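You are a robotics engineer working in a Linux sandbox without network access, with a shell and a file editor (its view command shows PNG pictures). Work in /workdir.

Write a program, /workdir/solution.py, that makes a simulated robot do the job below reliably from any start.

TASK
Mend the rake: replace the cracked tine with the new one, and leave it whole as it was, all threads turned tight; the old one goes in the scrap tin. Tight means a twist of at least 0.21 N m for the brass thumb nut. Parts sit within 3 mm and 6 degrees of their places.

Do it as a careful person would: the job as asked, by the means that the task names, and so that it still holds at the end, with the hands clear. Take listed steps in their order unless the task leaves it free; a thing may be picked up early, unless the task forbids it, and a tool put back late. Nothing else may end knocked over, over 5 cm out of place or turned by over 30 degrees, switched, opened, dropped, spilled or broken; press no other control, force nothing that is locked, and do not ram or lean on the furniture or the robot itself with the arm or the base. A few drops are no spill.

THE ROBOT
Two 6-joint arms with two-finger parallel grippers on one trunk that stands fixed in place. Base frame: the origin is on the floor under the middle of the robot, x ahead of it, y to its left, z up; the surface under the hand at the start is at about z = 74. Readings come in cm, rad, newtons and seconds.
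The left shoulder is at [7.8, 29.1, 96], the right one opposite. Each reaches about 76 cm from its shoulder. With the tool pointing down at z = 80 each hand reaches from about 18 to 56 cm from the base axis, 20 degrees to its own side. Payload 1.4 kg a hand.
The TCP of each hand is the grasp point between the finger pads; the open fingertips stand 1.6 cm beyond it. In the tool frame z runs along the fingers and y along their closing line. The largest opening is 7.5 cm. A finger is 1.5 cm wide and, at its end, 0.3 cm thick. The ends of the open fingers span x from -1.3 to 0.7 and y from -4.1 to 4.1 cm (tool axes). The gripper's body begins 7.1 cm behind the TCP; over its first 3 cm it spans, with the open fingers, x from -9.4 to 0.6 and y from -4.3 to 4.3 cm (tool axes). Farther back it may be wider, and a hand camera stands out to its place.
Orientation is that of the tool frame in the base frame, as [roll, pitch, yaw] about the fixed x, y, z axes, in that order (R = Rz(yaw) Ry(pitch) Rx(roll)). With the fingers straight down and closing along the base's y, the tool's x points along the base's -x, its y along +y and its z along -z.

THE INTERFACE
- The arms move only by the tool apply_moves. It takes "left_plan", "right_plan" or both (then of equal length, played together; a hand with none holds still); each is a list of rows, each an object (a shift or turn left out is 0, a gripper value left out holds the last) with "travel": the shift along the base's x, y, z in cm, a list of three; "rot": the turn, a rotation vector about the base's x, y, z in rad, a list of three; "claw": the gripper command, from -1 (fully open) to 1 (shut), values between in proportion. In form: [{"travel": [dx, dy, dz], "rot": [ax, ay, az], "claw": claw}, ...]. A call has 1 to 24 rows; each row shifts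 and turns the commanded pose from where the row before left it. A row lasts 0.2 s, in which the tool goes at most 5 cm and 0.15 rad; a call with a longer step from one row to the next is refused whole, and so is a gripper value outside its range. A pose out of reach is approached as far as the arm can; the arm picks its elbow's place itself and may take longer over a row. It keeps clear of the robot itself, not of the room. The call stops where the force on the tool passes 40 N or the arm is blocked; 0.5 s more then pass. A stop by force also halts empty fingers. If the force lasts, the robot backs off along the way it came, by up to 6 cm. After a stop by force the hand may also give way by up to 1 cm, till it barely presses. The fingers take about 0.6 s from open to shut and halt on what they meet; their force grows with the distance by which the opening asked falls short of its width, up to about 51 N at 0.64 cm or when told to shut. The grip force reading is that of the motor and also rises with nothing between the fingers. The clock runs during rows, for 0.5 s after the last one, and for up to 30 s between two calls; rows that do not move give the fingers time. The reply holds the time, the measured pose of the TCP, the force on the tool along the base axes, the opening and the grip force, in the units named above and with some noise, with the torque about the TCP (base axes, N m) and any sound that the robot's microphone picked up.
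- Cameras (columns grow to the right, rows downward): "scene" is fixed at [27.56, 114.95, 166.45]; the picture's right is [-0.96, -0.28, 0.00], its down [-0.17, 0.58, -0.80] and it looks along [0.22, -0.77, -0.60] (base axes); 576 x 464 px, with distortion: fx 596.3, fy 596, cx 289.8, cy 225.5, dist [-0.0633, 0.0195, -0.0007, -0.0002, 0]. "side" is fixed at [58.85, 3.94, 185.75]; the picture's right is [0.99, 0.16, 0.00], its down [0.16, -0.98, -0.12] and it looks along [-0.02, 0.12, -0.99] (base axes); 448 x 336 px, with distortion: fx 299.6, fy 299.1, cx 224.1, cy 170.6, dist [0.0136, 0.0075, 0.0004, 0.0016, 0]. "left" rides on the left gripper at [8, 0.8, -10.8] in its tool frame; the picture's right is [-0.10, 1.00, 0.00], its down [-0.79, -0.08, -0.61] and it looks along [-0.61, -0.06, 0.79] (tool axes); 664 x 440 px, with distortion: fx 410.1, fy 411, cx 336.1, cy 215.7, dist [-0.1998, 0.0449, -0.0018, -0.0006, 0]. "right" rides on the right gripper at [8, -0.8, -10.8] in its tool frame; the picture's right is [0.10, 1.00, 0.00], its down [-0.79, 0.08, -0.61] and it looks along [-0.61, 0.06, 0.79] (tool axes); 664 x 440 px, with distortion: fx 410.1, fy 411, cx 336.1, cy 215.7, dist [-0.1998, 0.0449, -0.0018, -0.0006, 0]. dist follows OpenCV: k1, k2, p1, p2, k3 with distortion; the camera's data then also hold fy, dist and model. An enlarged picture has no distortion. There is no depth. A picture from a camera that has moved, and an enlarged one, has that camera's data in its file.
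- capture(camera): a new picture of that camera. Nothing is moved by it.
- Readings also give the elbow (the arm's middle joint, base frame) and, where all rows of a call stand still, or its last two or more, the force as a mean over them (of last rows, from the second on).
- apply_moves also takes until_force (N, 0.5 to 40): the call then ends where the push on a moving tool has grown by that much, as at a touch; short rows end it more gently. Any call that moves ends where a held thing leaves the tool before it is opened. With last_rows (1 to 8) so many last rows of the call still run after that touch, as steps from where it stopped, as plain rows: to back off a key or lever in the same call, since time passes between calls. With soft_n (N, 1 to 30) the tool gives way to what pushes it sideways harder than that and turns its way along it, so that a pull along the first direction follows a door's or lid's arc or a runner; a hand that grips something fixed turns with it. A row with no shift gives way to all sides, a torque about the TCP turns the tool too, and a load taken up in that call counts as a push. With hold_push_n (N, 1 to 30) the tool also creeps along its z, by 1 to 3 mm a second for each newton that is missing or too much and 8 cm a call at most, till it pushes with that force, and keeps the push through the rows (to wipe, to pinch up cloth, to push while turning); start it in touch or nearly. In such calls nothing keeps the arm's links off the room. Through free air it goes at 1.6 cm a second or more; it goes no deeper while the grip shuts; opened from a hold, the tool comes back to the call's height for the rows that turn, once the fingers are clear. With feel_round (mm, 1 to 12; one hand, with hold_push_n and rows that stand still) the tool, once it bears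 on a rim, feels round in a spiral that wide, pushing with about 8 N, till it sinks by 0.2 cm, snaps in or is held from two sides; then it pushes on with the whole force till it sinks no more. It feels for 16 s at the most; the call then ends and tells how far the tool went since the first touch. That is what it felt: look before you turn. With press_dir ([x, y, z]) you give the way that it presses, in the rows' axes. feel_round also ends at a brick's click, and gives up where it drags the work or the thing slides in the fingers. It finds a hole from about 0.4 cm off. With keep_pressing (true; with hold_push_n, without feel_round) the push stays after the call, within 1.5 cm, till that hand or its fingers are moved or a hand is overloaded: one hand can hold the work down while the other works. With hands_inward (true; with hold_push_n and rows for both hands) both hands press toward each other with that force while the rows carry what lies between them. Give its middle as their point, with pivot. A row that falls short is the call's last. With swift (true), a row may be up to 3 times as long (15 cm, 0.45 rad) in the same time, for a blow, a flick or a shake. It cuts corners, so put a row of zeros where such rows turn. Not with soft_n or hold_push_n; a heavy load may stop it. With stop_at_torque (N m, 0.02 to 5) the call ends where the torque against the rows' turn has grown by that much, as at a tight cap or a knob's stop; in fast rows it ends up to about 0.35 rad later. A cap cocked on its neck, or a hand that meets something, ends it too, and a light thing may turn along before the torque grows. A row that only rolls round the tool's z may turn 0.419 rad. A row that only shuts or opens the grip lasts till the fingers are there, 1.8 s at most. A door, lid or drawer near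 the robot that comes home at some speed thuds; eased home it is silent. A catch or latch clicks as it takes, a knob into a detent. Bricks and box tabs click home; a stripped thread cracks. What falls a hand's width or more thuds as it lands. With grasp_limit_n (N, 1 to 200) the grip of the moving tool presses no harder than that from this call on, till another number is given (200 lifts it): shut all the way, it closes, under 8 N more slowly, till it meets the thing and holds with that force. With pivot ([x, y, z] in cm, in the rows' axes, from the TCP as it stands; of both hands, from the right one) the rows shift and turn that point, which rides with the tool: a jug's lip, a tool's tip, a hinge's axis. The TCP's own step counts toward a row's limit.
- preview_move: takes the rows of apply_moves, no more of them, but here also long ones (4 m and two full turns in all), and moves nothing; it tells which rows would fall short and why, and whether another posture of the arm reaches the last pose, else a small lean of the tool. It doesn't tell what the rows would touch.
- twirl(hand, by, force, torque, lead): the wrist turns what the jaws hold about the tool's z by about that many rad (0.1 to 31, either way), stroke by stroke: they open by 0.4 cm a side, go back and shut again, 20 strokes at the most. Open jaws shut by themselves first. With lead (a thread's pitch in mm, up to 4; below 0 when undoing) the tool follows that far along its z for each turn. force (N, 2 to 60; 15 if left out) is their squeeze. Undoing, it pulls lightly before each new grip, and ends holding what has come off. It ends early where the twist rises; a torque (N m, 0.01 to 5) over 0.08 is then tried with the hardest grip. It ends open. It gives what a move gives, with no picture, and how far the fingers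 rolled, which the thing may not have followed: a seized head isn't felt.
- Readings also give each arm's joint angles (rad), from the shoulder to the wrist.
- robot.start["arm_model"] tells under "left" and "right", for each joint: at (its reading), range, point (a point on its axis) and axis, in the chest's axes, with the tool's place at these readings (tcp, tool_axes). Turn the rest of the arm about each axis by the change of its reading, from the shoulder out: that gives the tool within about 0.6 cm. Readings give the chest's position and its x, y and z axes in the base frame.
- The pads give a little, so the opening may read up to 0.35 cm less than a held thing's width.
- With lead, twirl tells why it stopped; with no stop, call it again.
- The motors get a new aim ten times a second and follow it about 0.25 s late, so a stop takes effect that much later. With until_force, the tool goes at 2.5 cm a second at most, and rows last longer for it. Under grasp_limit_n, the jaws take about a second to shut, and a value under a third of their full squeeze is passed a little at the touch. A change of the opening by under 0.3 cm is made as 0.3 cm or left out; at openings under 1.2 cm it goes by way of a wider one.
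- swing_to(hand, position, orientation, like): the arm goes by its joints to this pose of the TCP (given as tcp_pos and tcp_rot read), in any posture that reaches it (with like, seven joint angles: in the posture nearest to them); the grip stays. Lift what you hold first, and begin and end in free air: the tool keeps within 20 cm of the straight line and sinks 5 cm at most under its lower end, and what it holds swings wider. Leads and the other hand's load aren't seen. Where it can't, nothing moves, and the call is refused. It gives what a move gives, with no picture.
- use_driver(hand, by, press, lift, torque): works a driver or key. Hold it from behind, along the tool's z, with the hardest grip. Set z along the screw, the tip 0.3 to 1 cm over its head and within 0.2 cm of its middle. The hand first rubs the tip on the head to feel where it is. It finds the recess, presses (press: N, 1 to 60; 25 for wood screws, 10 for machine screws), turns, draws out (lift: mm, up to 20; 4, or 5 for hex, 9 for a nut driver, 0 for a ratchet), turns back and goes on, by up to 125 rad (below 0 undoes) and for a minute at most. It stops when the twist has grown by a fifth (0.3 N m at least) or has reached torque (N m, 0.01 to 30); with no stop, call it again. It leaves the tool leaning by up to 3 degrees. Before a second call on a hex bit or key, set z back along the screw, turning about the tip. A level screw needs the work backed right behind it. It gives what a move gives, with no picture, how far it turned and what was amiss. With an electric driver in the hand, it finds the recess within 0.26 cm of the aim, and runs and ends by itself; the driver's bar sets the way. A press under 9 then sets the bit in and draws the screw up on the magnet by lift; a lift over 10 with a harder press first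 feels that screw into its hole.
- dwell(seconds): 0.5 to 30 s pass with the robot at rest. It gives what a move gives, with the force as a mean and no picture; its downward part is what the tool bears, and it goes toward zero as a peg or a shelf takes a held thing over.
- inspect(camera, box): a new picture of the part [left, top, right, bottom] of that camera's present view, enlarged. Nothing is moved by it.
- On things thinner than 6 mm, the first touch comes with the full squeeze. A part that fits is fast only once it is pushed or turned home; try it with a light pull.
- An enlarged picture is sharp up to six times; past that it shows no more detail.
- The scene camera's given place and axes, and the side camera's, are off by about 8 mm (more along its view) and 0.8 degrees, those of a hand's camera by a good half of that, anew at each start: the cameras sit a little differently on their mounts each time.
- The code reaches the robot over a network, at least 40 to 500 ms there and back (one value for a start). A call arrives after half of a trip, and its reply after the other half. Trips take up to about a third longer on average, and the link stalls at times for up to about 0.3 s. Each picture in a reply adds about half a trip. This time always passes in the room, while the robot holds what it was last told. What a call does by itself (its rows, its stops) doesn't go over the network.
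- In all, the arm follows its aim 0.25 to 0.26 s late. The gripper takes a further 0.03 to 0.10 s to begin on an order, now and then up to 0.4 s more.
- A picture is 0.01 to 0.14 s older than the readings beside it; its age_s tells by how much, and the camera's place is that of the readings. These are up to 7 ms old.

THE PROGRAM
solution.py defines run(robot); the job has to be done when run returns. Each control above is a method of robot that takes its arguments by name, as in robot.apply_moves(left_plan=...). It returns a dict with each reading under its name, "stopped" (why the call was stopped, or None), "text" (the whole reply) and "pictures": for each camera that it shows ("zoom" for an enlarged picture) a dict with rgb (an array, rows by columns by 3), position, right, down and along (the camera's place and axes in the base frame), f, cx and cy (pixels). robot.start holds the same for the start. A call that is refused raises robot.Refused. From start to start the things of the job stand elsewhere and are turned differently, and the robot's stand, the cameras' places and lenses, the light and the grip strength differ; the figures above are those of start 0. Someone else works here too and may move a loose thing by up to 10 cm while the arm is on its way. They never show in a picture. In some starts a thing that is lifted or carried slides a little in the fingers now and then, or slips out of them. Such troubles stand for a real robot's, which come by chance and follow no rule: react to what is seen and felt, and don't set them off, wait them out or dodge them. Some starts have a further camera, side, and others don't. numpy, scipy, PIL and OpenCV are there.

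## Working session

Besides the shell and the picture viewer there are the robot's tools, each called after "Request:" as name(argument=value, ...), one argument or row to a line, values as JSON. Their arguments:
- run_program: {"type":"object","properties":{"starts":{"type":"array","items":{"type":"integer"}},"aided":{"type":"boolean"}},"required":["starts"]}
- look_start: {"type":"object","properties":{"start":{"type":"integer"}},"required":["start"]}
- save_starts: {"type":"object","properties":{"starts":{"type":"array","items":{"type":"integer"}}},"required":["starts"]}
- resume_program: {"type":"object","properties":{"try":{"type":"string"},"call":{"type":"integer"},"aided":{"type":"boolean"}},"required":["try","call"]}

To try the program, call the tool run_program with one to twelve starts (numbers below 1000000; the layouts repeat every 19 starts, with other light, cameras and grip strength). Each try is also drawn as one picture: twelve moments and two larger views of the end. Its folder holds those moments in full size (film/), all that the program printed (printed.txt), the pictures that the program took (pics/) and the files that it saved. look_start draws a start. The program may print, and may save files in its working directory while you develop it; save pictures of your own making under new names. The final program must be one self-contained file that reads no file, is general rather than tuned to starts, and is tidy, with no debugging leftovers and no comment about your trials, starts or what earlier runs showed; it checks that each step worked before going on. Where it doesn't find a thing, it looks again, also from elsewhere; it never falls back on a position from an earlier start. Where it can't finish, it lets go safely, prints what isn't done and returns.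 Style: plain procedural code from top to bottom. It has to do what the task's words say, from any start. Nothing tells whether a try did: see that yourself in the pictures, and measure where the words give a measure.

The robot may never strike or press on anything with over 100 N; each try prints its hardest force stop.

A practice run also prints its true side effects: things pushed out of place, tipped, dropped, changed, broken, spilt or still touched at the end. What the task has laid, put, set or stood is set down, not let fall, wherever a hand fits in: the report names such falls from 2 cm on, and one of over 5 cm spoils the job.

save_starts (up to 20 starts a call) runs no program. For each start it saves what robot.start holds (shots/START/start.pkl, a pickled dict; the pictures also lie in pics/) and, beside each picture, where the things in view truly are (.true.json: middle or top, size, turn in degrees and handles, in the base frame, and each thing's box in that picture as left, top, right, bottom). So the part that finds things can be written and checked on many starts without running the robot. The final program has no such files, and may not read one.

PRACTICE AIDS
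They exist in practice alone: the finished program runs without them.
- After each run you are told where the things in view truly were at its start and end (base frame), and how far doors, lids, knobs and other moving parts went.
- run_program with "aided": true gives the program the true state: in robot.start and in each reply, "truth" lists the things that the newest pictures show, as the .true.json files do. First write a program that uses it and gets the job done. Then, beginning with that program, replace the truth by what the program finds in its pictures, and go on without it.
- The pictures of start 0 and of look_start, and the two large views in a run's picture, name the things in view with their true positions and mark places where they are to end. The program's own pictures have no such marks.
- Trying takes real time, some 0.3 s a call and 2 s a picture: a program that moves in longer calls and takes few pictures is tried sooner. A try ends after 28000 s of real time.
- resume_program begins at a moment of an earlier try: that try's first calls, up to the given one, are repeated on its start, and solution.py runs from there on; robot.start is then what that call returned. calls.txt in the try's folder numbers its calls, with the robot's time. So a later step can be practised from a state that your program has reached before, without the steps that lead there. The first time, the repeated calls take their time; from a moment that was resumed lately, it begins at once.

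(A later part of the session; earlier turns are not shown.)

```bash
cd /workdir; python3 -c "
import json,pickle,glob
for s in range(19):
    st=pickle.load(open(f'shots/{s}/start.pkl','rb'))
    print('=====',s,list(st['pictures']),st['left_tcp_pos'],st['right_tcp_pos'],st['chest position'],st['chest axes'][0], st['pictures']['scene']['position'])
    seen={}
    for f in glob.glob(f'shots/{s}/pics/*.true.json'):
        for t in json.load(open(f))['things']:
            seen[(t['name'],tuple(t.get('centre',t.get('top'))))]=t
    for k in sorted(seen):
        t=seen[k]; print('  ',t['name'],k[1],t['size'],t['yaw'],t.get('foot_top_z'))
"
```

```text
===== 0 ['scene', 'right', 'left', 'side'] [28.93, 16.49, 97.7] [26.21, -7.8, 97.65] [-0.02, -0.0, 96.0] [1.0, -0.0004, 0.0] [ 27.56 114.95 166.45]
   bar rest (48.5, 35.0, 74.7) [15.2, 6.0, 1.4] -90.0 [74.0, 75.4]
   brass thumb nut (49.5, -5.0, 79.1) [3.0, 3.0, 1.7] -90.0 [78.3, 80.0]
   brass thumb nut (49.5, 15.0, 79.1) [3.0, 3.0, 1.7] -90.0 [78.3, 80.0]
   cracked tine (49.5, 2.2, 79.8) [1.9, 1.9, 8.0] -90.0 [75.8, 83.8]
   keeper bar (49.5, 5.0, 77.9) [24.0, 3.2, 0.8] -90.0 [77.5, 78.3]
   rake scrap (58.5, -21.0, 74.4) [14.4, 7.9] -90.0 None
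   scrap tin (58.5, -21.0, 75.5) [15.0, 8.5, 3.0] -90.0 [74.0, 77.0]
   tine (40.9, -12.8, 78.8) [1.9, 1.9, 8.0] -108.0 [74.8, 82.8]
   tine (49.5, -0.6, 79.8) [1.9, 1.9, 8.0] -90.0 [75.8, 83.8]
   tine (49.5, 5.0, 79.8) [1.9, 1.9, 8.0] -90.0 [75.8, 83.8]
   tine (49.5, 7.8, 79.8) [1.9, 1.9, 8.0] -90.0 [75.8, 83.8]
   tine (49.5, 10.6, 79.8) [1.9, 1.9, 8.0] -90.0 [75.8, 83.8]
   tine block (38.7, -19.9, 75.0) [19.6, 5.0, 2.0] -108.0 [74.0, 76.0]
===== 1 ['scene', 'right', 'left', 'side'] [28.94, 16.75, 101.88] [30.01, -14.54, 97.73] [-0.01, 0.0, 96.0] [1.0, -0.0004, 0.0] [ 27.9  108.27 178.37]
   bar rest (48.5, 35.0, 74.7) [15.2, 6.0, 1.4] -90.0 [74.0, 75.4]
   brass thumb nut (49.5, -5.0, 79.1) [3.0, 3.0, 1.7] -90.0 [78.3, 80.0]
   brass thumb nut (49.5, 15.0, 79.1) [3.0, 3.0, 1.7] -90.0 [78.3, 80.0]
   cracked tine (49.5, 2.2, 79.8) [1.9, 1.9, 8.0] -90.0 [75.8, 83.8]
   keeper bar (49.5, 5.0, 77.9) [24.0, 3.2, 0.8] -90.0 [77.5, 78.3]
   rake scrap (58.5, -21.0, 74.4) [14.4, 7.9] -90.0 None
   scrap tin (58.5, -21.0, 75.5) [15.0, 8.5, 3.0] -90.0 [74.0, 77.0]
   tine (38.9, -9.7, 78.8) [1.9, 1.9, 8.0] -79.0 [74.8, 82.8]
   tine (49.5, -0.6, 79.8) [1.9, 1.9, 8.0] -90.0 [75.8, 83.8]
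   tine (49.5, 5.0, 79.8) [1.9, 1.9, 8.0] -90.0 [75.8, 83.8]
   tine (49.5, 7.8, 79.8) [1.9, 1.9, 8.0] -90.0 [75.8, 83.8]
   tine (49.5, 10.6, 79.8) [1.9, 1.9, 8.0] -90.0 [75.8, 83.8]
   tine block (40.3, -17.1, 75.0) [19.6, 5.0, 2.0] -79.0 [74.0, 76.0]
===== 2 ['scene', 'right', 'left', 'side'] [29.88, 14.74, 97.78] [26.35, -7.94, 100.83] [-0.01, 0.0, 95.99] [1.0, -0.0004, 0.0] [ 35.41 -43.29 150.15]
   bar rest (48.5, 35.0, 74.7) [15.2, 6.0, 1.4] -90.0 [74.0, 75.4]
   brass thumb nut (49.5, -5.0, 79.1) [3.0, 3.0, 1.7] -90.0 [78.3, 80.0]
   brass thumb nut (49.5, 15.0, 79.1) [3.0, 3.0, 1.7] -90.0 [78.3, 80.0]
   cracked tine (49.5, 2.2, 79.8) [1.9, 1.9, 8.0] -90.0 [75.8, 83.8]
   keeper bar (49.5, 5.0, 77.9) [24.0, 3.2, 0.8] -90.0 [77.5, 78.3]
   rake scrap (58.0, -8.7, 74.4) [14.4, 7.9] -92.0 None
   scrap tin (58.0, -8.7, 75.5) [15.0, 8.5, 3.0] -92.0 [74.0, 77.0]
   tine (35.9, -12.4, 78.8) [1.9, 1.9, 8.0] -86.0 [74.8, 82.8]
   tine (49.5, -0.6, 79.8) [1.9, 1.9, 8.0] -90.0 [75.8, 83.8]
   tine (49.5, 5.0, 79.8) [1.9, 1.9, 8.0] -90.0 [75.8, 83.8]
   tine (49.5, 7.8, 79.8) [1.9, 1.9, 8.0] -90.0 [75.8, 83.8]
   tine (49.5, 10.6, 79.8) [1.9, 1.9, 8.0] -90.0 [75.8, 83.8]
   tine block (36.5, -19.8, 75.0) [19.6, 5.0, 2.0] -86.0 [74.0, 76.0]
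===== 3 ['scene', 'right', 'left', 'side'] [29.72, 15.23, 101.69] [26.2, -7.44, 100.99] [0.01, 0.01, 96.0] [1.0, -0.0004, 0.0] [ 46.49 -49.92 160.83]
   bar rest (48.5, 35.0, 74.7) [15.2, 6.0, 1.4] -90.0 [74.0, 75.4]
   brass thumb nut (49.5, -5.0, 79.1) [3.0, 3.0, 1.7] -90.0 [78.3, 80.0]
   brass thumb nut (49.5, 15.0, 79.1) [3.0, 3.0, 1.7] -90.0 [78.3, 80.0]
   cracked tine (49.5, 2.2, 79.8) [1.9, 1.9, 8.0] -90.0 [75.8, 83.8]
   keeper bar (49.5, 5.0, 77.9) [24.0, 3.2, 0.8] -90.0 [77.5, 78.3]
   rake scrap (58.5, -21.0, 74.4) [14.4, 7.9] -90.0 None
   scrap tin (58.5, -21.0, 75.5) [15.0, 8.5, 3.0] -90.0 [74.0, 77.0]
   tine (42.1, -14.1, 78.8) [1.9, 1.9, 8.0] -85.0 [74.8, 82.8]
   tine (49.5, -0.6, 79.8) [1.9, 1.9, 8.0] -90.0 [75.8, 83.8]
   tine (49.5, 5.0, 79.8) [1.9, 1.9, 8.0] -90.0 [75.8, 83.8]
   tine (49.5, 7.8, 79.8) [1.9, 1.9, 8.0] -90.0 [75.8, 83.8]
   tine (49.5, 10.6, 79.8) [1.9, 1.9, 8.0] -90.0 [75.8, 83.8]
   tine block (42.8, -21.5, 75.0) [19.6, 5.0, 2.0] -85.0 [74.0, 76.0]
===== 4 ['scene', 'right', 'left', 'side'] [25.38, 47.07, 101.01] [31.66, -10.23, 97.65] [-0.0, -0.01, 96.01] [1.0, 0.0, 0.0] [ 29.98 -51.86 158.85]
   bar rest (48.5, 35.0, 74.7) [15.2, 6.0, 1.4] -90.0 [74.0, 75.4]
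   brass thumb nut (49.5, -5.0, 79.1) [3.0, 3.0, 1.7] -90.0 [78.3, 80.0]
   brass thumb nut (49.5, 15.0, 79.1) [3.0, 3.0, 1.7] -90.0 [78.3, 80.0]
   cracked tine (49.5, 2.2, 79.8) [1.9, 1.9, 8.0] -90.0 [75.8, 83.8]
   keeper bar (49.5, 5.0, 77.9) [24.0, 3.2, 0.8] -90.0 [77.5, 78.3]
   rake scrap (58.5, -21.0, 74.4) [14.4, 7.9] -90.0 None
   scrap tin (58.5, -21.0, 75.5) [15.0, 8.5, 3.0] -90.0 [74.0, 77.0]
   tine (37.2, -11.0, 78.8) [1.9, 1.9, 8.0] -68.0 [74.8, 82.8]
   tine (49.5, -0.6, 79.8) [1.9, 1.9, 8.0] -90.0 [75.8, 83.8]
   tine (49.5, 5.0, 79.8) [1.9, 1.9, 8.0] -90.0 [75.8, 83.8]
   tine (49.5, 7.8, 79.8) [1.9, 1.9, 8.0] -90.0 [75.8, 83.8]
   tine (49.5, 10.6, 79.8) [1.9, 1.9, 8.0] -90.0 [75.8, 83.8]
   tine block (40.1, -18.0, 75.0) [19.6, 5.0, 2.0] -68.0 [74.0, 76.0]
===== 5 ['scene', 'right', 'left', 'side'] [25.35, 46.98, 100.96] [30.38, -13.69, 97.71] [-0.01, -0.01, 96.0] [1.0, -0.0004, 0.0] [ 14.74  91.55 193.82]
   bar rest (48.5, 35.0, 74.7) [15.2, 6.0, 1.4] -90.0 [74.0, 75.4]
   brass thumb nut (49.5, -5.0, 79.1) [3.0, 3.0, 1.7] -90.0 [78.3, 80.0]
   brass thumb nut (49.5, 15.0, 79.1) [3.0, 3.0, 1.7] -90.0 [78.3, 80.0]
   cracked tine (49.5, 2.2, 79.8) [1.9, 1.9, 8.0] -90.0 [75.8, 83.8]
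   keeper bar (49.5, 5.0, 77.9) [24.0, 3.2, 0.8] -90.0 [77.5, 78.3]
   rake scrap (58.5, -21.0, 74.4) [14.4, 7.9] -90.0 None
   scrap tin (58.5, -21.0, 75.5) [15.0, 8.5, 3.0] -90.0 [74.0, 77.0]
   tine (45.8, -19.4, 78.8) [1.9, 1.9, 8.0] -113.0 [74.8, 82.8]
   tine (49.5, -0.6, 79.8) [1.9, 1.9, 8.0] -90.0 [75.8, 83.8]
   tine (49.5, 5.0, 79.8) [1.9, 1.9, 8.0] -90.0 [75.8, 83.8]
   tine (49.5, 7.8, 79.8) [1.9, 1.9, 8.0] -90.0 [75.8, 83.8]
   tine (49.5, 10.6, 79.8) [1.9, 1.9, 8.0] -90.0 [75.8, 83.8]
   tine block (42.9, -26.4, 75.0) [19.6, 5.0, 2.0] -113.0 [74.0, 76.0]
===== 6 ['scene', 'right', 'left', 'side'] [30.51, 14.23, 97.87] [31.87, -9.75, 97.67] [-0.01, 0.01, 95.99] [1.0, 0.0, 0.0] [ 19.57  92.36 138.68]
   bar rest (48.5, 35.0, 74.7) [15.2, 6.0, 1.4] -90.0 [74.0, 75.4]
   brass thumb nut (49.5, -5.0, 79.1) [3.0, 3.0, 1.7] -90.0 [78.3, 80.0]
   brass thumb nut (49.5, 15.0, 79.1) [3.0, 3.0, 1.7] -90.0 [78.3, 80.0]
   cracked tine (49.5, 2.2, 79.8) [1.9, 1.9, 8.0] -90.0 [75.8, 83.8]
   keeper bar (49.5, 5.0, 77.9) [24.0, 3.2, 0.8] -90.0 [77.5, 78.3]
   rake scrap (58.5, -21.0, 74.4) [14.4, 7.9] -90.0 None
   scrap tin (58.5, -21.0, 75.5) [15.0, 8.5, 3.0] -90.0 [74.0, 77.0]
   tine (39.6, -17.9, 78.8) [1.9, 1.9, 8.0] -76.0 [74.8, 82.8]
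   tine (49.5, -0.6, 79.8) [1.9, 1.9, 8.0] -90.0 [75.8, 83.8]
   tine (49.5, 5.0, 79.8) [1.9, 1.9, 8.0] -90.0 [75.8, 83.8]
   tine (49.5, 7.8, 79.8) [1.9, 1.9, 8.0] -90.0 [75.8, 83.8]
   tine (49.5, 10.6, 79.8) [1.9, 1.9, 8.0] -90.0 [75.8, 83.8]
   tine block (41.5, -25.1, 75.0) [19.6, 5.0, 2.0] -76.0 [74.0, 76.0]
===== 7 ['scene', 'right', 'left', 'side'] [28.69, 16.8, 97.74] [26.53, -6.64, 97.72] [-0.01, 0.01, 95.98] [1.0, -0.0004, 0.0] [ 27.01  68.51 165.51]
   bar rest (48.5, 35.0, 74.7) [15.2, 6.0, 1.4] -90.0 [74.0, 75.4]
   brass thumb nut (49.5, -5.0, 79.1) [3.0, 3.0, 1.7] -90.0 [78.3, 80.0]
   brass thumb nut (49.5, 15.0, 79.1) [3.0, 3.0, 1.7] -90.0 [78.3, 80.0]
   cracked tine (49.5, 2.2, 79.8) [1.9, 1.9, 8.0] -90.0 [75.8, 83.8]
   keeper bar (49.5, 5.0, 77.9) [24.0, 3.2, 0.8] -90.0 [77.5, 78.3]
   rake scrap (39.2, 1.3, 74.4) [14.4, 7.9] 82.0 None
   scrap tin (39.2, 1.3, 75.5) [15.0, 8.5, 3.0] 82.0 [74.0, 77.0]
   tine (49.5, -0.6, 79.8) [1.9, 1.9, 8.0] -90.0 [75.8, 83.8]
   tine (49.5, 5.0, 79.8) [1.9, 1.9, 8.0] -90.0 [75.8, 83.8]
   tine (49.5, 7.8, 79.8) [1.9, 1.9, 8.0] -90.0 [75.8, 83.8]
   tine (49.5, 10.6, 79.8) [1.9, 1.9, 8.0] -90.0 [75.8, 83.8]
   tine (58.3, -17.0, 78.8) [1.9, 1.9, 8.0] -81.0 [74.8, 82.8]
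   tine block (59.5, -24.4, 75.0) [19.6, 5.0, 2.0] -81.0 [74.0, 76.0]
===== 8 ['scene', 'right', 'left', 'side'] [25.41, 47.0, 102.13] [26.36, -7.33, 97.73] [-0.0, -0.01, 95.99] [1.0, -0.0004, 0.0] [ 26.08 105.93 189.36]
   bar rest (48.5, 35.0, 74.7) [15.2, 6.0, 1.4] -90.0 [74.0, 75.4]
   brass thumb nut (49.5, -5.0, 79.1) [3.0, 3.0, 1.7] -90.0 [78.3, 80.0]
   brass thumb nut (49.5, 15.0, 79.1) [3.0, 3.0, 1.7] -90.0 [78.3, 80.0]
   cracked tine (49.5, 2.2, 79.8) [1.9, 1.9, 8.0] -90.0 [75.8, 83.8]
   keeper bar (49.5, 5.0, 77.9) [24.0, 3.2, 0.8] -90.0 [77.5, 78.3]
   rake scrap (58.5, -21.0, 74.4) [14.4, 7.9] -90.0 None
   scrap tin (58.5, -21.0, 75.5) [15.0, 8.5, 3.0] -90.0 [74.0, 77.0]
   tine (31.2, -12.3, 78.8) [1.9, 1.9, 8.0] -65.0 [74.8, 82.8]
   tine (49.5, -0.6, 79.8) [1.9, 1.9, 8.0] -90.0 [75.8, 83.8]
   tine (49.5, 5.0, 79.8) [1.9, 1.9, 8.0] -90.0 [75.8, 83.8]
   tine (49.5, 7.8, 79.8) [1.9, 1.9, 8.0] -90.0 [75.8, 83.8]
   tine (49.5, 10.6, 79.8) [1.9, 1.9, 8.0] -90.0 [75.8, 83.8]
   tine block (34.4, -19.1, 75.0) [19.6, 5.0, 2.0] -65.0 [74.0, 76.0]
===== 9 ['scene', 'right', 'left', 'side'] [31.77, 10.11, 97.8] [29.4, -15.92, 97.75] [-0.0, -0.01, 96.0] [1.0, -0.0004, 0.0] [ 35.46  71.99 149.87]
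   bar rest (48.5, 25.0, 74.7) [15.2, 6.0, 1.4] -90.0 [74.0, 75.4]
   brass thumb nut (49.5, -15.0, 79.1) [3.0, 3.0, 1.7] -90.0 [78.3, 80.0]
   brass thumb nut (49.5, 5.0, 79.1) [3.0, 3.0, 1.7] -90.0 [78.3, 80.0]
   cracked tine (49.5, -7.8, 79.8) [1.9, 1.9, 8.0] -90.0 [75.8, 83.8]
   keeper bar (49.5, -5.0, 77.9) [24.0, 3.2, 0.8] -90.0 [77.5, 78.3]
   rake scrap (58.5, -31.0, 74.4) [14.4, 7.9] -90.0 None
   scrap tin (58.5, -31.0, 75.5) [15.0, 8.5, 3.0] -90.0 [74.0, 77.0]
   tine (41.0, -26.2, 78.8) [1.9, 1.9, 8.0] -120.0 [74.8, 82.8]
   tine (49.5, -10.6, 79.8) [1.9, 1.9, 8.0] -90.0 [75.8, 83.8]
   tine (49.5, -5.0, 79.8) [1.9, 1.9, 8.0] -90.0 [75.8, 83.8]
   tine (49.5, -2.2, 79.8) [1.9, 1.9, 8.0] -90.0 [75.8, 83.8]
   tine (49.5, 0.6, 79.8) [1.9, 1.9, 8.0] -90.0 [75.8, 83.8]
   tine block (37.2, -32.7, 75.0) [19.6, 5.0, 2.0] -120.0 [74.0, 76.0]
===== 10 ['scene', 'right', 'left', 'side'] [30.37, 13.81, 97.75] [31.65, -10.42, 97.69] [-0.01, 0.01, 95.99] [1.0, 0.0, 0.0] [ 22.55  70.74 156.87]
   bar rest (48.5, 35.0, 74.7) [15.2, 6.0, 1.4] -90.0 [74.0, 75.4]
   brass thumb nut (49.5, -5.0, 79.1) [3.0, 3.0, 1.7] -90.0 [78.3, 80.0]
   brass thumb nut (49.5, 15.0, 79.1) [3.0, 3.0, 1.7] -90.0 [78.3, 80.0]
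   cracked tine (49.5, 2.2, 79.8) [1.9, 1.9, 8.0] -90.0 [75.8, 83.8]
   keeper bar (49.5, 5.0, 77.9) [24.0, 3.2, 0.8] -90.0 [77.5, 78.3]
   rake scrap (58.5, -21.0, 74.4) [14.4, 7.9] -90.0 None
   scrap tin (58.5, -21.0, 75.5) [15.0, 8.5, 3.0] -90.0 [74.0, 77.0]
   tine (33.5, -14.8, 78.8) [1.9, 1.9, 8.0] -83.0 [74.8, 82.8]
   tine (49.5, -0.6, 79.8) [1.9, 1.9, 8.0] -90.0 [75.8, 83.8]
   tine (49.5, 5.0, 79.8) [1.9, 1.9, 8.0] -90.0 [75.8, 83.8]
   tine (49.5, 7.8, 79.8) [1.9, 1.9, 8.0] -90.0 [75.8, 83.8]
   tine (49.5, 10.6, 79.8) [1.9, 1.9, 8.0] -90.0 [75.8, 83.8]
   tine block (34.4, -22.3, 75.0) [19.6, 5.0, 2.0] -83.0 [74.0, 76.0]
===== 11 ['scene', 'right', 'left', 'side'] [32.2, 22.96, 97.74] [31.49, -10.85, 97.71] [0.01, -0.02, 96.0] [1.0, -0.0004, 0.0] [ 89.94 -24.12 162.8 ]
   bar rest (48.5, 40.0, 74.7) [15.2, 6.0, 1.4] -90.0 [74.0, 75.4]
   brass thumb nut (49.5, 0.0, 79.1) [3.0, 3.0, 1.7] -90.0 [78.3, 80.0]
   brass thumb nut (49.5, 20.0, 79.1) [3.0, 3.0, 1.7] -90.0 [78.3, 80.0]
   cracked tine (49.5, 7.2, 79.8) [1.9, 1.9, 8.0] -90.0 [75.8, 83.8]
   keeper bar (49.5, 10.0, 77.9) [24.0, 3.2, 0.8] -90.0 [77.5, 78.3]
   rake scrap (58.5, -16.0, 74.4) [14.4, 7.9] -90.0 None
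   scrap tin (58.5, -16.0, 75.5) [15.0, 8.5, 3.0] -90.0 [74.0, 77.0]
   tine (39.7, -11.4, 78.8) [1.9, 1.9, 8.0] -59.0 [74.8, 82.8]
   tine (49.5, 4.4, 79.8) [1.9, 1.9, 8.0] -90.0 [75.8, 83.8]
   tine (49.5, 10.0, 79.8) [1.9, 1.9, 8.0] -90.0 [75.8, 83.8]
   tine (49.5, 12.8, 79.8) [1.9, 1.9, 8.0] -90.0 [75.8, 83.8]
   tine (49.5, 15.6, 79.8) [1.9, 1.9, 8.0] -90.0 [75.8, 83.8]
   tine block (43.6, -17.8, 75.0) [19.6, 5.0, 2.0] -59.0 [74.0, 76.0]
===== 12 ['scene', 'right', 'left', 'side'] [25.9, 9.13, 100.37] [29.05, -16.68, 100.19] [0.0, -0.01, 95.99] [1.0, -0.0004, 0.0] [ 26.85 -61.51 156.77]
   bar rest (48.5, 25.0, 74.7) [15.2, 6.0, 1.4] -90.0 [74.0, 75.4]
   brass thumb nut (49.5, -15.0, 79.1) [3.0, 3.0, 1.7] -90.0 [78.3, 80.0]
   brass thumb nut (49.5, 5.0, 79.1) [3.0, 3.0, 1.7] -90.0 [78.3, 80.0]
   cracked tine (49.5, -7.8, 79.8) [1.9, 1.9, 8.0] -90.0 [75.8, 83.8]
   keeper bar (49.5, -5.0, 77.9) [24.0, 3.2, 0.8] -90.0 [77.5, 78.3]
   rake scrap (58.5, -31.0, 74.4) [14.4, 7.9] -90.0 None
   scrap tin (58.5, -31.0, 75.5) [15.0, 8.5, 3.0] -90.0 [74.0, 77.0]
   tine (32.1, -16.3, 78.8) [1.9, 1.9, 8.0] -74.0 [74.8, 82.8]
   tine (49.5, -10.6, 79.8) [1.9, 1.9, 8.0] -90.0 [75.8, 83.8]
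   tine (49.5, -5.0, 79.8) [1.9, 1.9, 8.0] -90.0 [75.8, 83.8]
   tine (49.5, -2.2, 79.8) [1.9, 1.9, 8.0] -90.0 [75.8, 83.8]
   tine (49.5, 0.6, 79.8) [1.9, 1.9, 8.0] -90.0 [75.8, 83.8]
   tine block (34.1, -23.5, 75.0) [19.6, 5.0, 2.0] -74.0 [74.0, 76.0]
===== 13 ['scene', 'right', 'left', 'side'] [34.27, 19.79, 97.74] [26.19, -7.49, 97.74] [-0.01, -0.01, 96.01] [1.0, -0.0004, 0.0] [ -19.8  -104.31  190.4 ]
   bar rest (48.5, 35.0, 74.7) [15.2, 6.0, 1.4] -90.0 [74.0, 75.4]
   brass thumb nut (49.5, -5.0, 79.1) [3.0, 3.0, 1.7] -90.0 [78.3, 80.0]
   brass thumb nut (49.5, 15.0, 79.1) [3.0, 3.0, 1.7] -90.0 [78.3, 80.0]
   cracked tine (49.5, 2.2, 79.8) [1.9, 1.9, 8.0] -90.0 [75.8, 83.8]
   keeper bar (49.5, 5.0, 77.9) [24.0, 3.2, 0.8] -90.0 [77.5, 78.3]
   rake scrap (38.8, -11.2, 74.4) [14.4, 7.9] -100.0 None
   scrap tin (38.8, -11.2, 75.5) [15.0, 8.5, 3.0] -100.0 [74.0, 77.0]
   tine (49.5, -0.6, 79.8) [1.9, 1.9, 8.0] -90.0 [75.8, 83.8]
   tine (49.5, 5.0, 79.8) [1.9, 1.9, 8.0] -90.0 [75.8, 83.8]
   tine (49.5, 7.8, 79.8) [1.9, 1.9, 8.0] -90.0 [75.8, 83.8]
   tine (49.5, 10.6, 79.8) [1.9, 1.9, 8.0] -90.0 [75.8, 83.8]
   tine (56.9, -16.0, 78.8) [1.9, 1.9, 8.0] -64.0 [74.8, 82.8]
   tine block (60.3, -22.7, 75.0) [19.6, 5.0, 2.0] -64.0 [74.0, 76.0]
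===== 14 ['scene', 'right', 'left', 'side'] [29.92, 14.55, 97.75] [30.22, -13.89, 97.7] [0.01, 0.01, 95.99] [1.0, -0.0004, 0.0] [ -2.81 112.55 160.42]
   bar rest (48.5, 35.0, 74.7) [15.2, 6.0, 1.4] -90.0 [74.0, 75.4]
   brass thumb nut (49.5, -5.0, 79.1) [3.0, 3.0, 1.7] -90.0 [78.3, 80.0]
   brass thumb nut (49.5, 15.0, 79.1) [3.0, 3.0, 1.7] -90.0 [78.3, 80.0]
   cracked tine (49.5, 2.2, 79.8) [1.9, 1.9, 8.0] -90.0 [75.8, 83.8]
   keeper bar (49.5, 5.0, 77.9) [24.0, 3.2, 0.8] -90.0 [77.5, 78.3]
   rake scrap (58.5, -21.0, 74.4) [14.4, 7.9] -90.0 None
   scrap tin (58.5, -21.0, 75.5) [15.0, 8.5, 3.0] -90.0 [74.0, 77.0]
   tine (41.4, -10.1, 78.8) [1.9, 1.9, 8.0] -74.0 [74.8, 82.8]
   tine (49.5, -0.6, 79.8) [1.9, 1.9, 8.0] -90.0 [75.8, 83.8]
   tine (49.5, 5.0, 79.8) [1.9, 1.9, 8.0] -90.0 [75.8, 83.8]
   tine (49.5, 7.8, 79.8) [1.9, 1.9, 8.0] -90.0 [75.8, 83.8]
   tine (49.5, 10.6, 79.8) [1.9, 1.9, 8.0] -90.0 [75.8, 83.8]
   tine block (43.5, -17.3, 75.0) [19.6, 5.0, 2.0] -74.0 [74.0, 76.0]
===== 15 ['scene', 'right', 'left', 'side'] [28.93, 16.78, 102.07] [31.7, -10.35, 97.69] [-0.0, 0.01, 96.01] [1.0, 0.0, 0.0] [ 18.07  60.23 169.71]
   bar rest (48.5, 35.0, 74.7) [15.2, 6.0, 1.4] -90.0 [74.0, 75.4]
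   brass thumb nut (49.5, -5.0, 79.1) [3.0, 3.0, 1.7] -90.0 [78.3, 80.0]
   brass thumb nut (49.5, 15.0, 79.1) [3.0, 3.0, 1.7] -90.0 [78.3, 80.0]
   cracked tine (49.5, 2.2, 79.8) [1.9, 1.9, 8.0] -90.0 [75.8, 83.8]
   keeper bar (49.5, 5.0, 77.9) [24.0, 3.2, 0.8] -90.0 [77.5, 78.3]
   rake scrap (58.5, -21.0, 74.4) [14.4, 7.9] -90.0 None
   scrap tin (58.5, -21.0, 75.5) [15.0, 8.5, 3.0] -90.0 [74.0, 77.0]
   tine (48.4, -14.2, 78.8) [1.9, 1.9, 8.0] -95.0 [74.8, 82.8]
   tine (49.5, -0.6, 79.8) [1.9, 1.9, 8.0] -90.0 [75.8, 83.8]
   tine (49.5, 5.0, 79.8) [1.9, 1.9, 8.0] -90.0 [75.8, 83.8]
   tine (49.5, 7.8, 79.8) [1.9, 1.9, 8.0] -90.0 [75.8, 83.8]
   tine (49.5, 10.6, 79.8) [1.9, 1.9, 8.0] -90.0 [75.8, 83.8]
   tine block (47.8, -21.7, 75.0) [19.6, 5.0, 2.0] -95.0 [74.0, 76.0]
===== 16 ['scene', 'right', 'left', 'side'] [32.99, 21.75, 97.74] [26.5, -7.09, 97.73] [0.01, 0.01, 95.99] [1.0, -0.0004, 0.0] [ 51.62 -53.25 148.99]
   bar rest (48.5, 35.0, 74.7) [15.2, 6.0, 1.4] -90.0 [74.0, 75.4]
   brass thumb nut (49.5, -5.0, 79.1) [3.0, 3.0, 1.7] -90.0 [78.3, 80.0]
   brass thumb nut (49.5, 15.0, 79.1) [3.0, 3.0, 1.7] -90.0 [78.3, 80.0]
   cracked tine (49.5, 2.2, 79.8) [1.9, 1.9, 8.0] -90.0 [75.8, 83.8]
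   keeper bar (49.5, 5.0, 77.9) [24.0, 3.2, 0.8] -90.0 [77.5, 78.3]
   rake scrap (59.3, -9.5, 74.4) [14.4, 7.9] -106.0 None
   scrap tin (59.3, -9.5, 75.5) [15.0, 8.5, 3.0] -106.0 [74.0, 77.0]
   tine (42.4, -16.8, 78.8) [1.9, 1.9, 8.0] -79.0 [74.8, 82.8]
   tine (49.5, -0.6, 79.8) [1.9, 1.9, 8.0] -90.0 [75.8, 83.8]
   tine (49.5, 5.0, 79.8) [1.9, 1.9, 8.0] -90.0 [75.8, 83.8]
   tine (49.5, 7.8, 79.8) [1.9, 1.9, 8.0] -90.0 [75.8, 83.8]
   tine (49.5, 10.6, 79.8) [1.9, 1.9, 8.0] -90.0 [75.8, 83.8]
   tine block (43.8, -24.2, 75.0) [19.6, 5.0, 2.0] -79.0 [74.0, 76.0]
===== 17 ['scene', 'right', 'left', 'side'] [30.18, 14.02, 101.72] [30.35, -13.74, 97.72] [-0.01, -0.02, 95.99] [1.0, -0.0004, 0.0] [ 14.6   89.02 142.58]
   bar rest (48.5, 35.0, 74.7) [15.2, 6.0, 1.4] -90.0 [74.0, 75.4]
   brass thumb nut (49.5, -5.0, 79.1) [3.0, 3.0, 1.7] -90.0 [78.3, 80.0]
   brass thumb nut (49.5, 15.0, 79.1) [3.0, 3.0, 1.7] -90.0 [78.3, 80.0]
   cracked tine (49.5, 2.2, 79.8) [1.9, 1.9, 8.0] -90.0 [75.8, 83.8]
   keeper bar (49.5, 5.0, 77.9) [24.0, 3.2, 0.8] -90.0 [77.5, 78.3]
   rake scrap (58.5, -21.0, 74.4) [14.4, 7.9] -90.0 None
   scrap tin (58.5, -21.0, 75.5) [15.0, 8.5, 3.0] -90.0 [74.0, 77.0]
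   tine (35.6, -14.9, 78.8) [1.9, 1.9, 8.0] -75.0 [74.8, 82.8]
   tine (49.5, -0.6, 79.8) [1.9, 1.9, 8.0] -90.0 [75.8, 83.8]
   tine (49.5, 5.0, 79.8) [1.9, 1.9, 8.0] -90.0 [75.8, 83.8]
   tine (49.5, 7.8, 79.8) [1.9, 1.9, 8.0] -90.0 [75.8, 83.8]
   tine (49.5, 10.6, 79.8) [1.9, 1.9, 8.0] -90.0 [75.8, 83.8]
   tine block (37.5, -22.1, 75.0) [19.6, 5.0, 2.0] -75.0 [74.0, 76.0]
===== 18 ['scene', 'right', 'left', 'side'] [29.25, 16.12, 97.76] [26.17, -7.6, 97.76] [0.0, 0.01, 96.01] [1.0, 0.0, 0.0] [ 63.65  86.38 153.91]
   bar rest (48.5, 35.0, 74.7) [15.2, 6.0, 1.4] -90.0 [74.0, 75.4]
   brass thumb nut (49.5, -5.0, 79.1) [3.0, 3.0, 1.7] -90.0 [78.3, 80.0]
   brass thumb nut (49.5, 15.0, 79.1) [3.0, 3.0, 1.7] -90.0 [78.3, 80.0]
   cracked tine (49.5, 2.2, 79.8) [1.9, 1.9, 8.0] -90.0 [75.8, 83.8]
   keeper bar (49.5, 5.0, 77.9) [24.0, 3.2, 0.8] -90.0 [77.5, 78.3]
   rake scrap (58.5, -21.0, 74.4) [14.4, 7.9] -90.0 None
   scrap tin (58.5, -21.0, 75.5) [15.0, 8.5, 3.0] -90.0 [74.0, 77.0]
   tine (46.3, -15.1, 78.8) [1.9, 1.9, 8.0] -123.0 [74.8, 82.8]
   tine (49.5, -0.6, 79.8) [1.9, 1.9, 8.0] -90.0 [75.8, 83.8]
   tine (49.5, 5.0, 79.8) [1.9, 1.9, 8.0] -90.0 [75.8, 83.8]
   tine (49.5, 7.8, 79.8) [1.9, 1.9, 8.0] -90.0 [75.8, 83.8]
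   tine (49.5, 10.6, 79.8) [1.9, 1.9, 8.0] -90.0 [75.8, 83.8]
   tine block (42.2, -21.4, 75.0) [19.6, 5.0, 2.0] -123.0 [74.0, 76.0]
```

```bash
cd /workdir; mkdir -p v; python3 -c "
from PIL import Image
for cam in ['scene','left','right','side']:
  ims=[Image.open(f'shots/{s}/pics/000_{cam}.png') for s in range(19)]
  for part in range(2):
    sub=ims[part*9:part*9+9]
    w,h=sub[0].size
    M=Image.new('RGB',(w*3,h*3))
    for i,im in enumerate(sub): M.paste(im,((i%3)*w,(i//3)*h))
    M.save(f'v/m_{cam}{part}.png')
im=Image.open('shots/0/pics/000_scene.png').crop((20,140,440,420)).resize((1680,1120),Image.LANCZOS); im.save('v/a.png')
"
```

```text
(no output)
```

View /workdir/v/m_scene0.png

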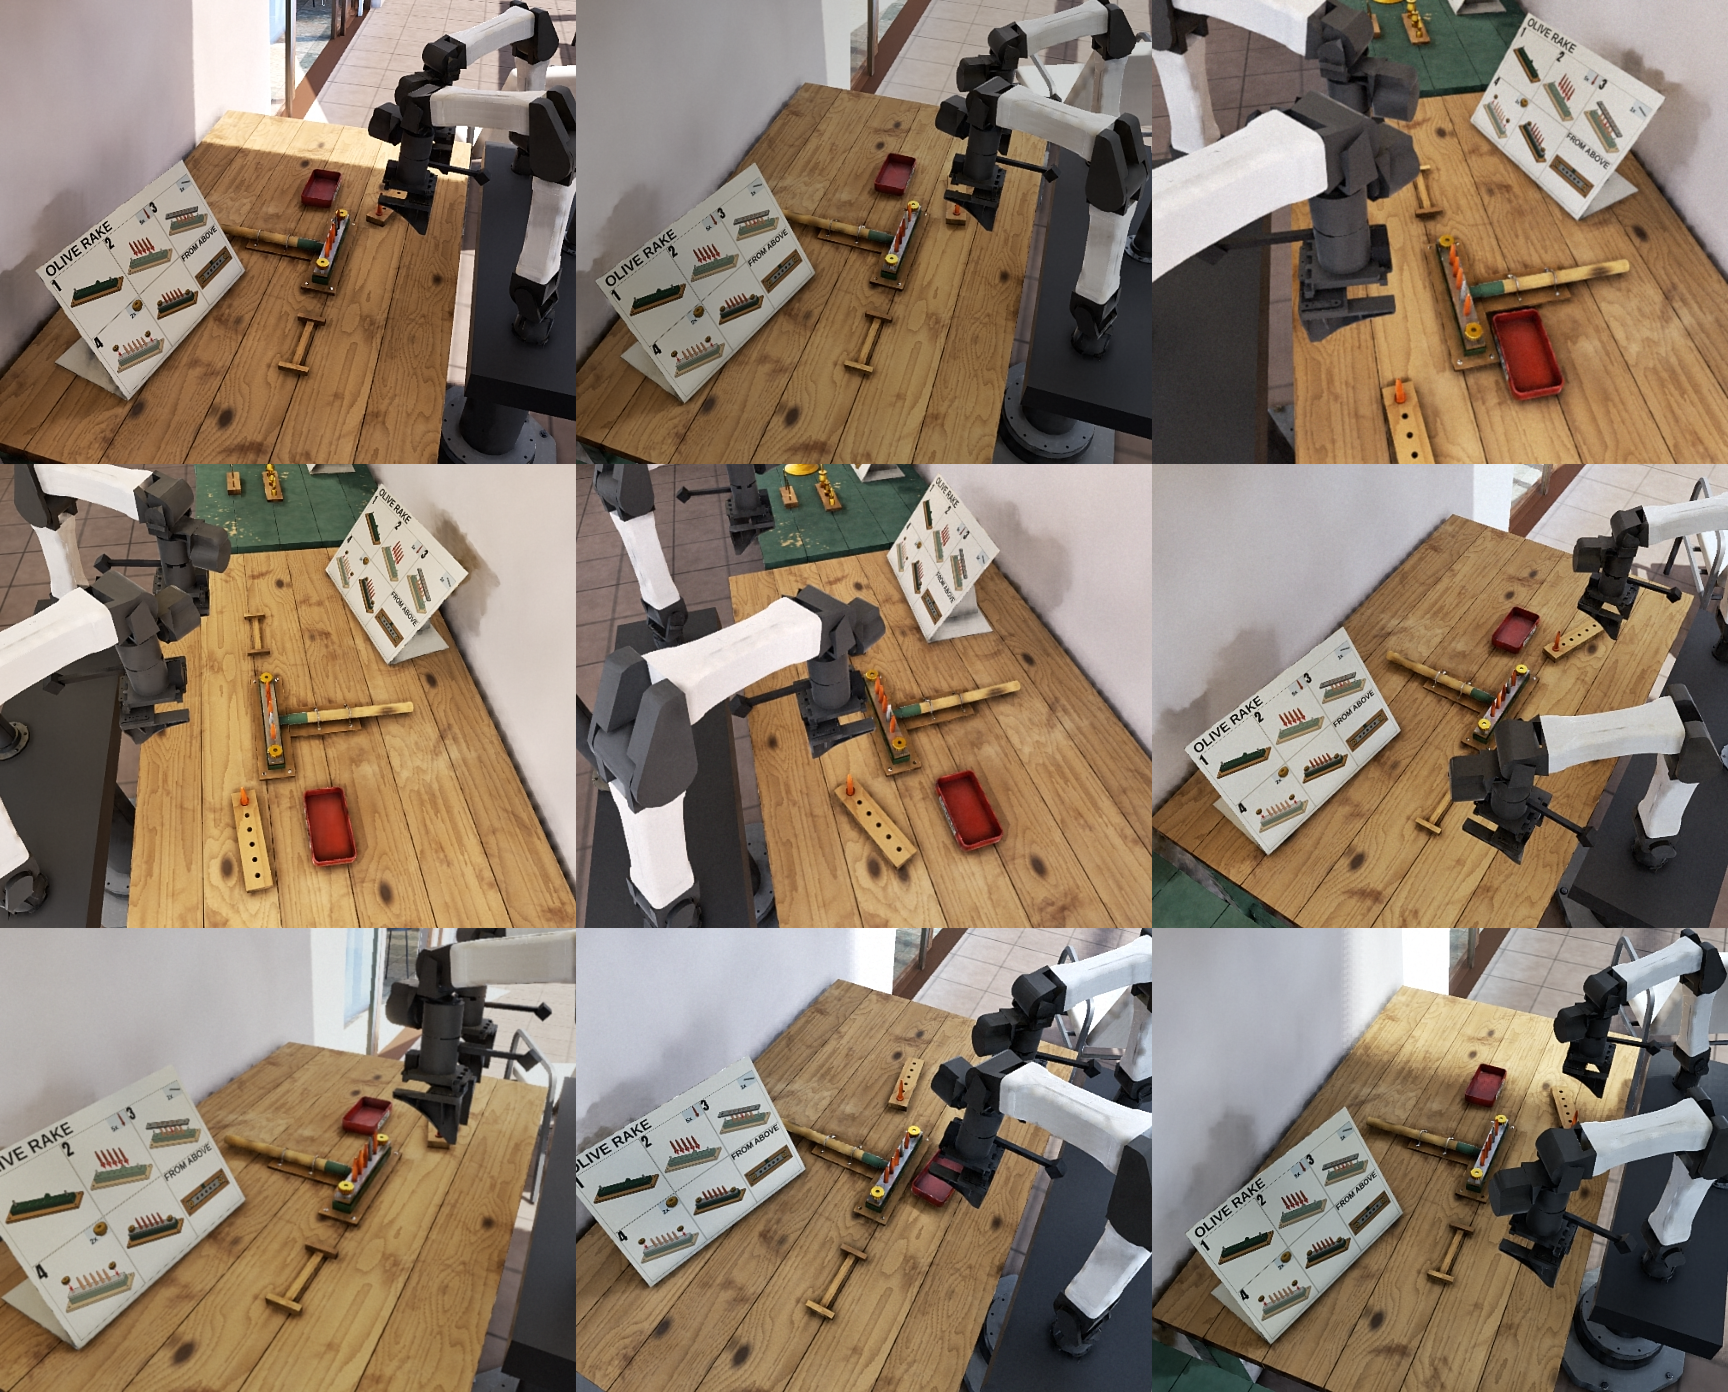

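View /workdir/v/m_right0.png

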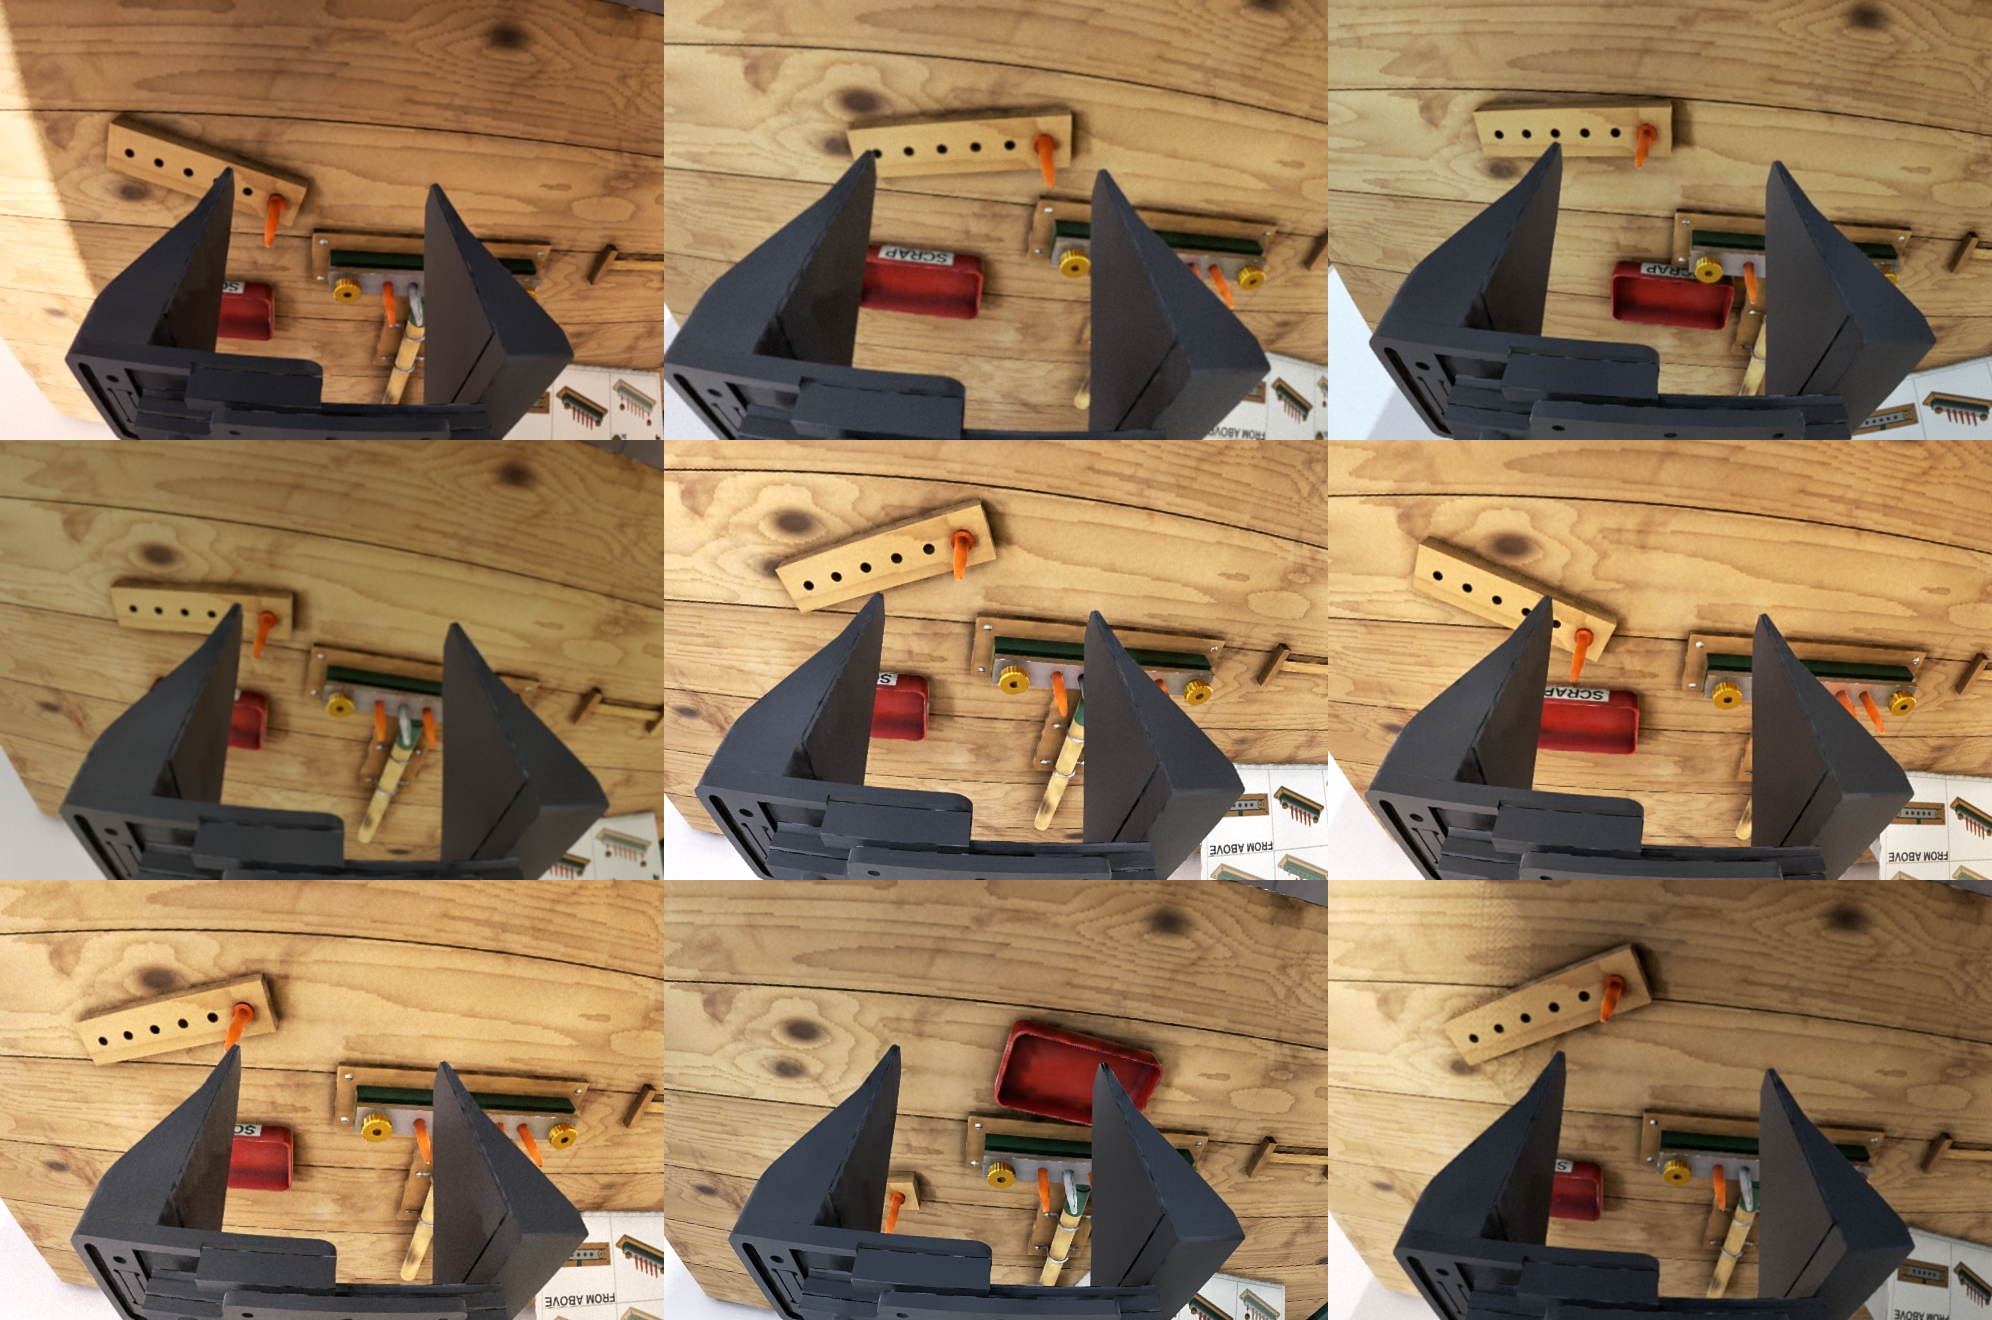

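```bash
cd /workdir; cat > solution.py <<'EOF'
import numpy as np
def run(robot):
    print(robot.start['text'])
    r=robot.inspect(camera='scene',box=[310,10,530,230])
    print(r['text'])
    r=robot.inspect(camera='scene',box=[265,220,375,330])
    r=robot.inspect(camera='scene',box=[265,290,375,400])
    r=robot.inspect(camera='scene',box=[340,20,440,120])
    r=robot.inspect(camera='scene',box=[320,80,420,180])
    r=robot.inspect(camera='scene',box=[410,70,510,200])
    z=r['pictures']['zoom']; print({a:(b if a!='rgb' else b.shape) for a,b in z.items()})
    r=robot.apply_moves(right_plan=[{'travel':[2,0,0]}]*5)
    print(r['text']); print(r.keys(), r['pictures'].keys())
    r=robot.capture(camera='right')
    print(r['text'])
    r=robot.inspect(camera='right',box=[230,150,450,300])
    z=r['pictures']['zoom']; print({a:(b if a!='rgb' else b.shape) for a,b in z.items()})
    r=robot.preview_move(right_plan=[{'travel':[14,0,-18]}])
    print(r)
    print([a for a in dir(robot)])
EOF
```

```text
(no output)
```

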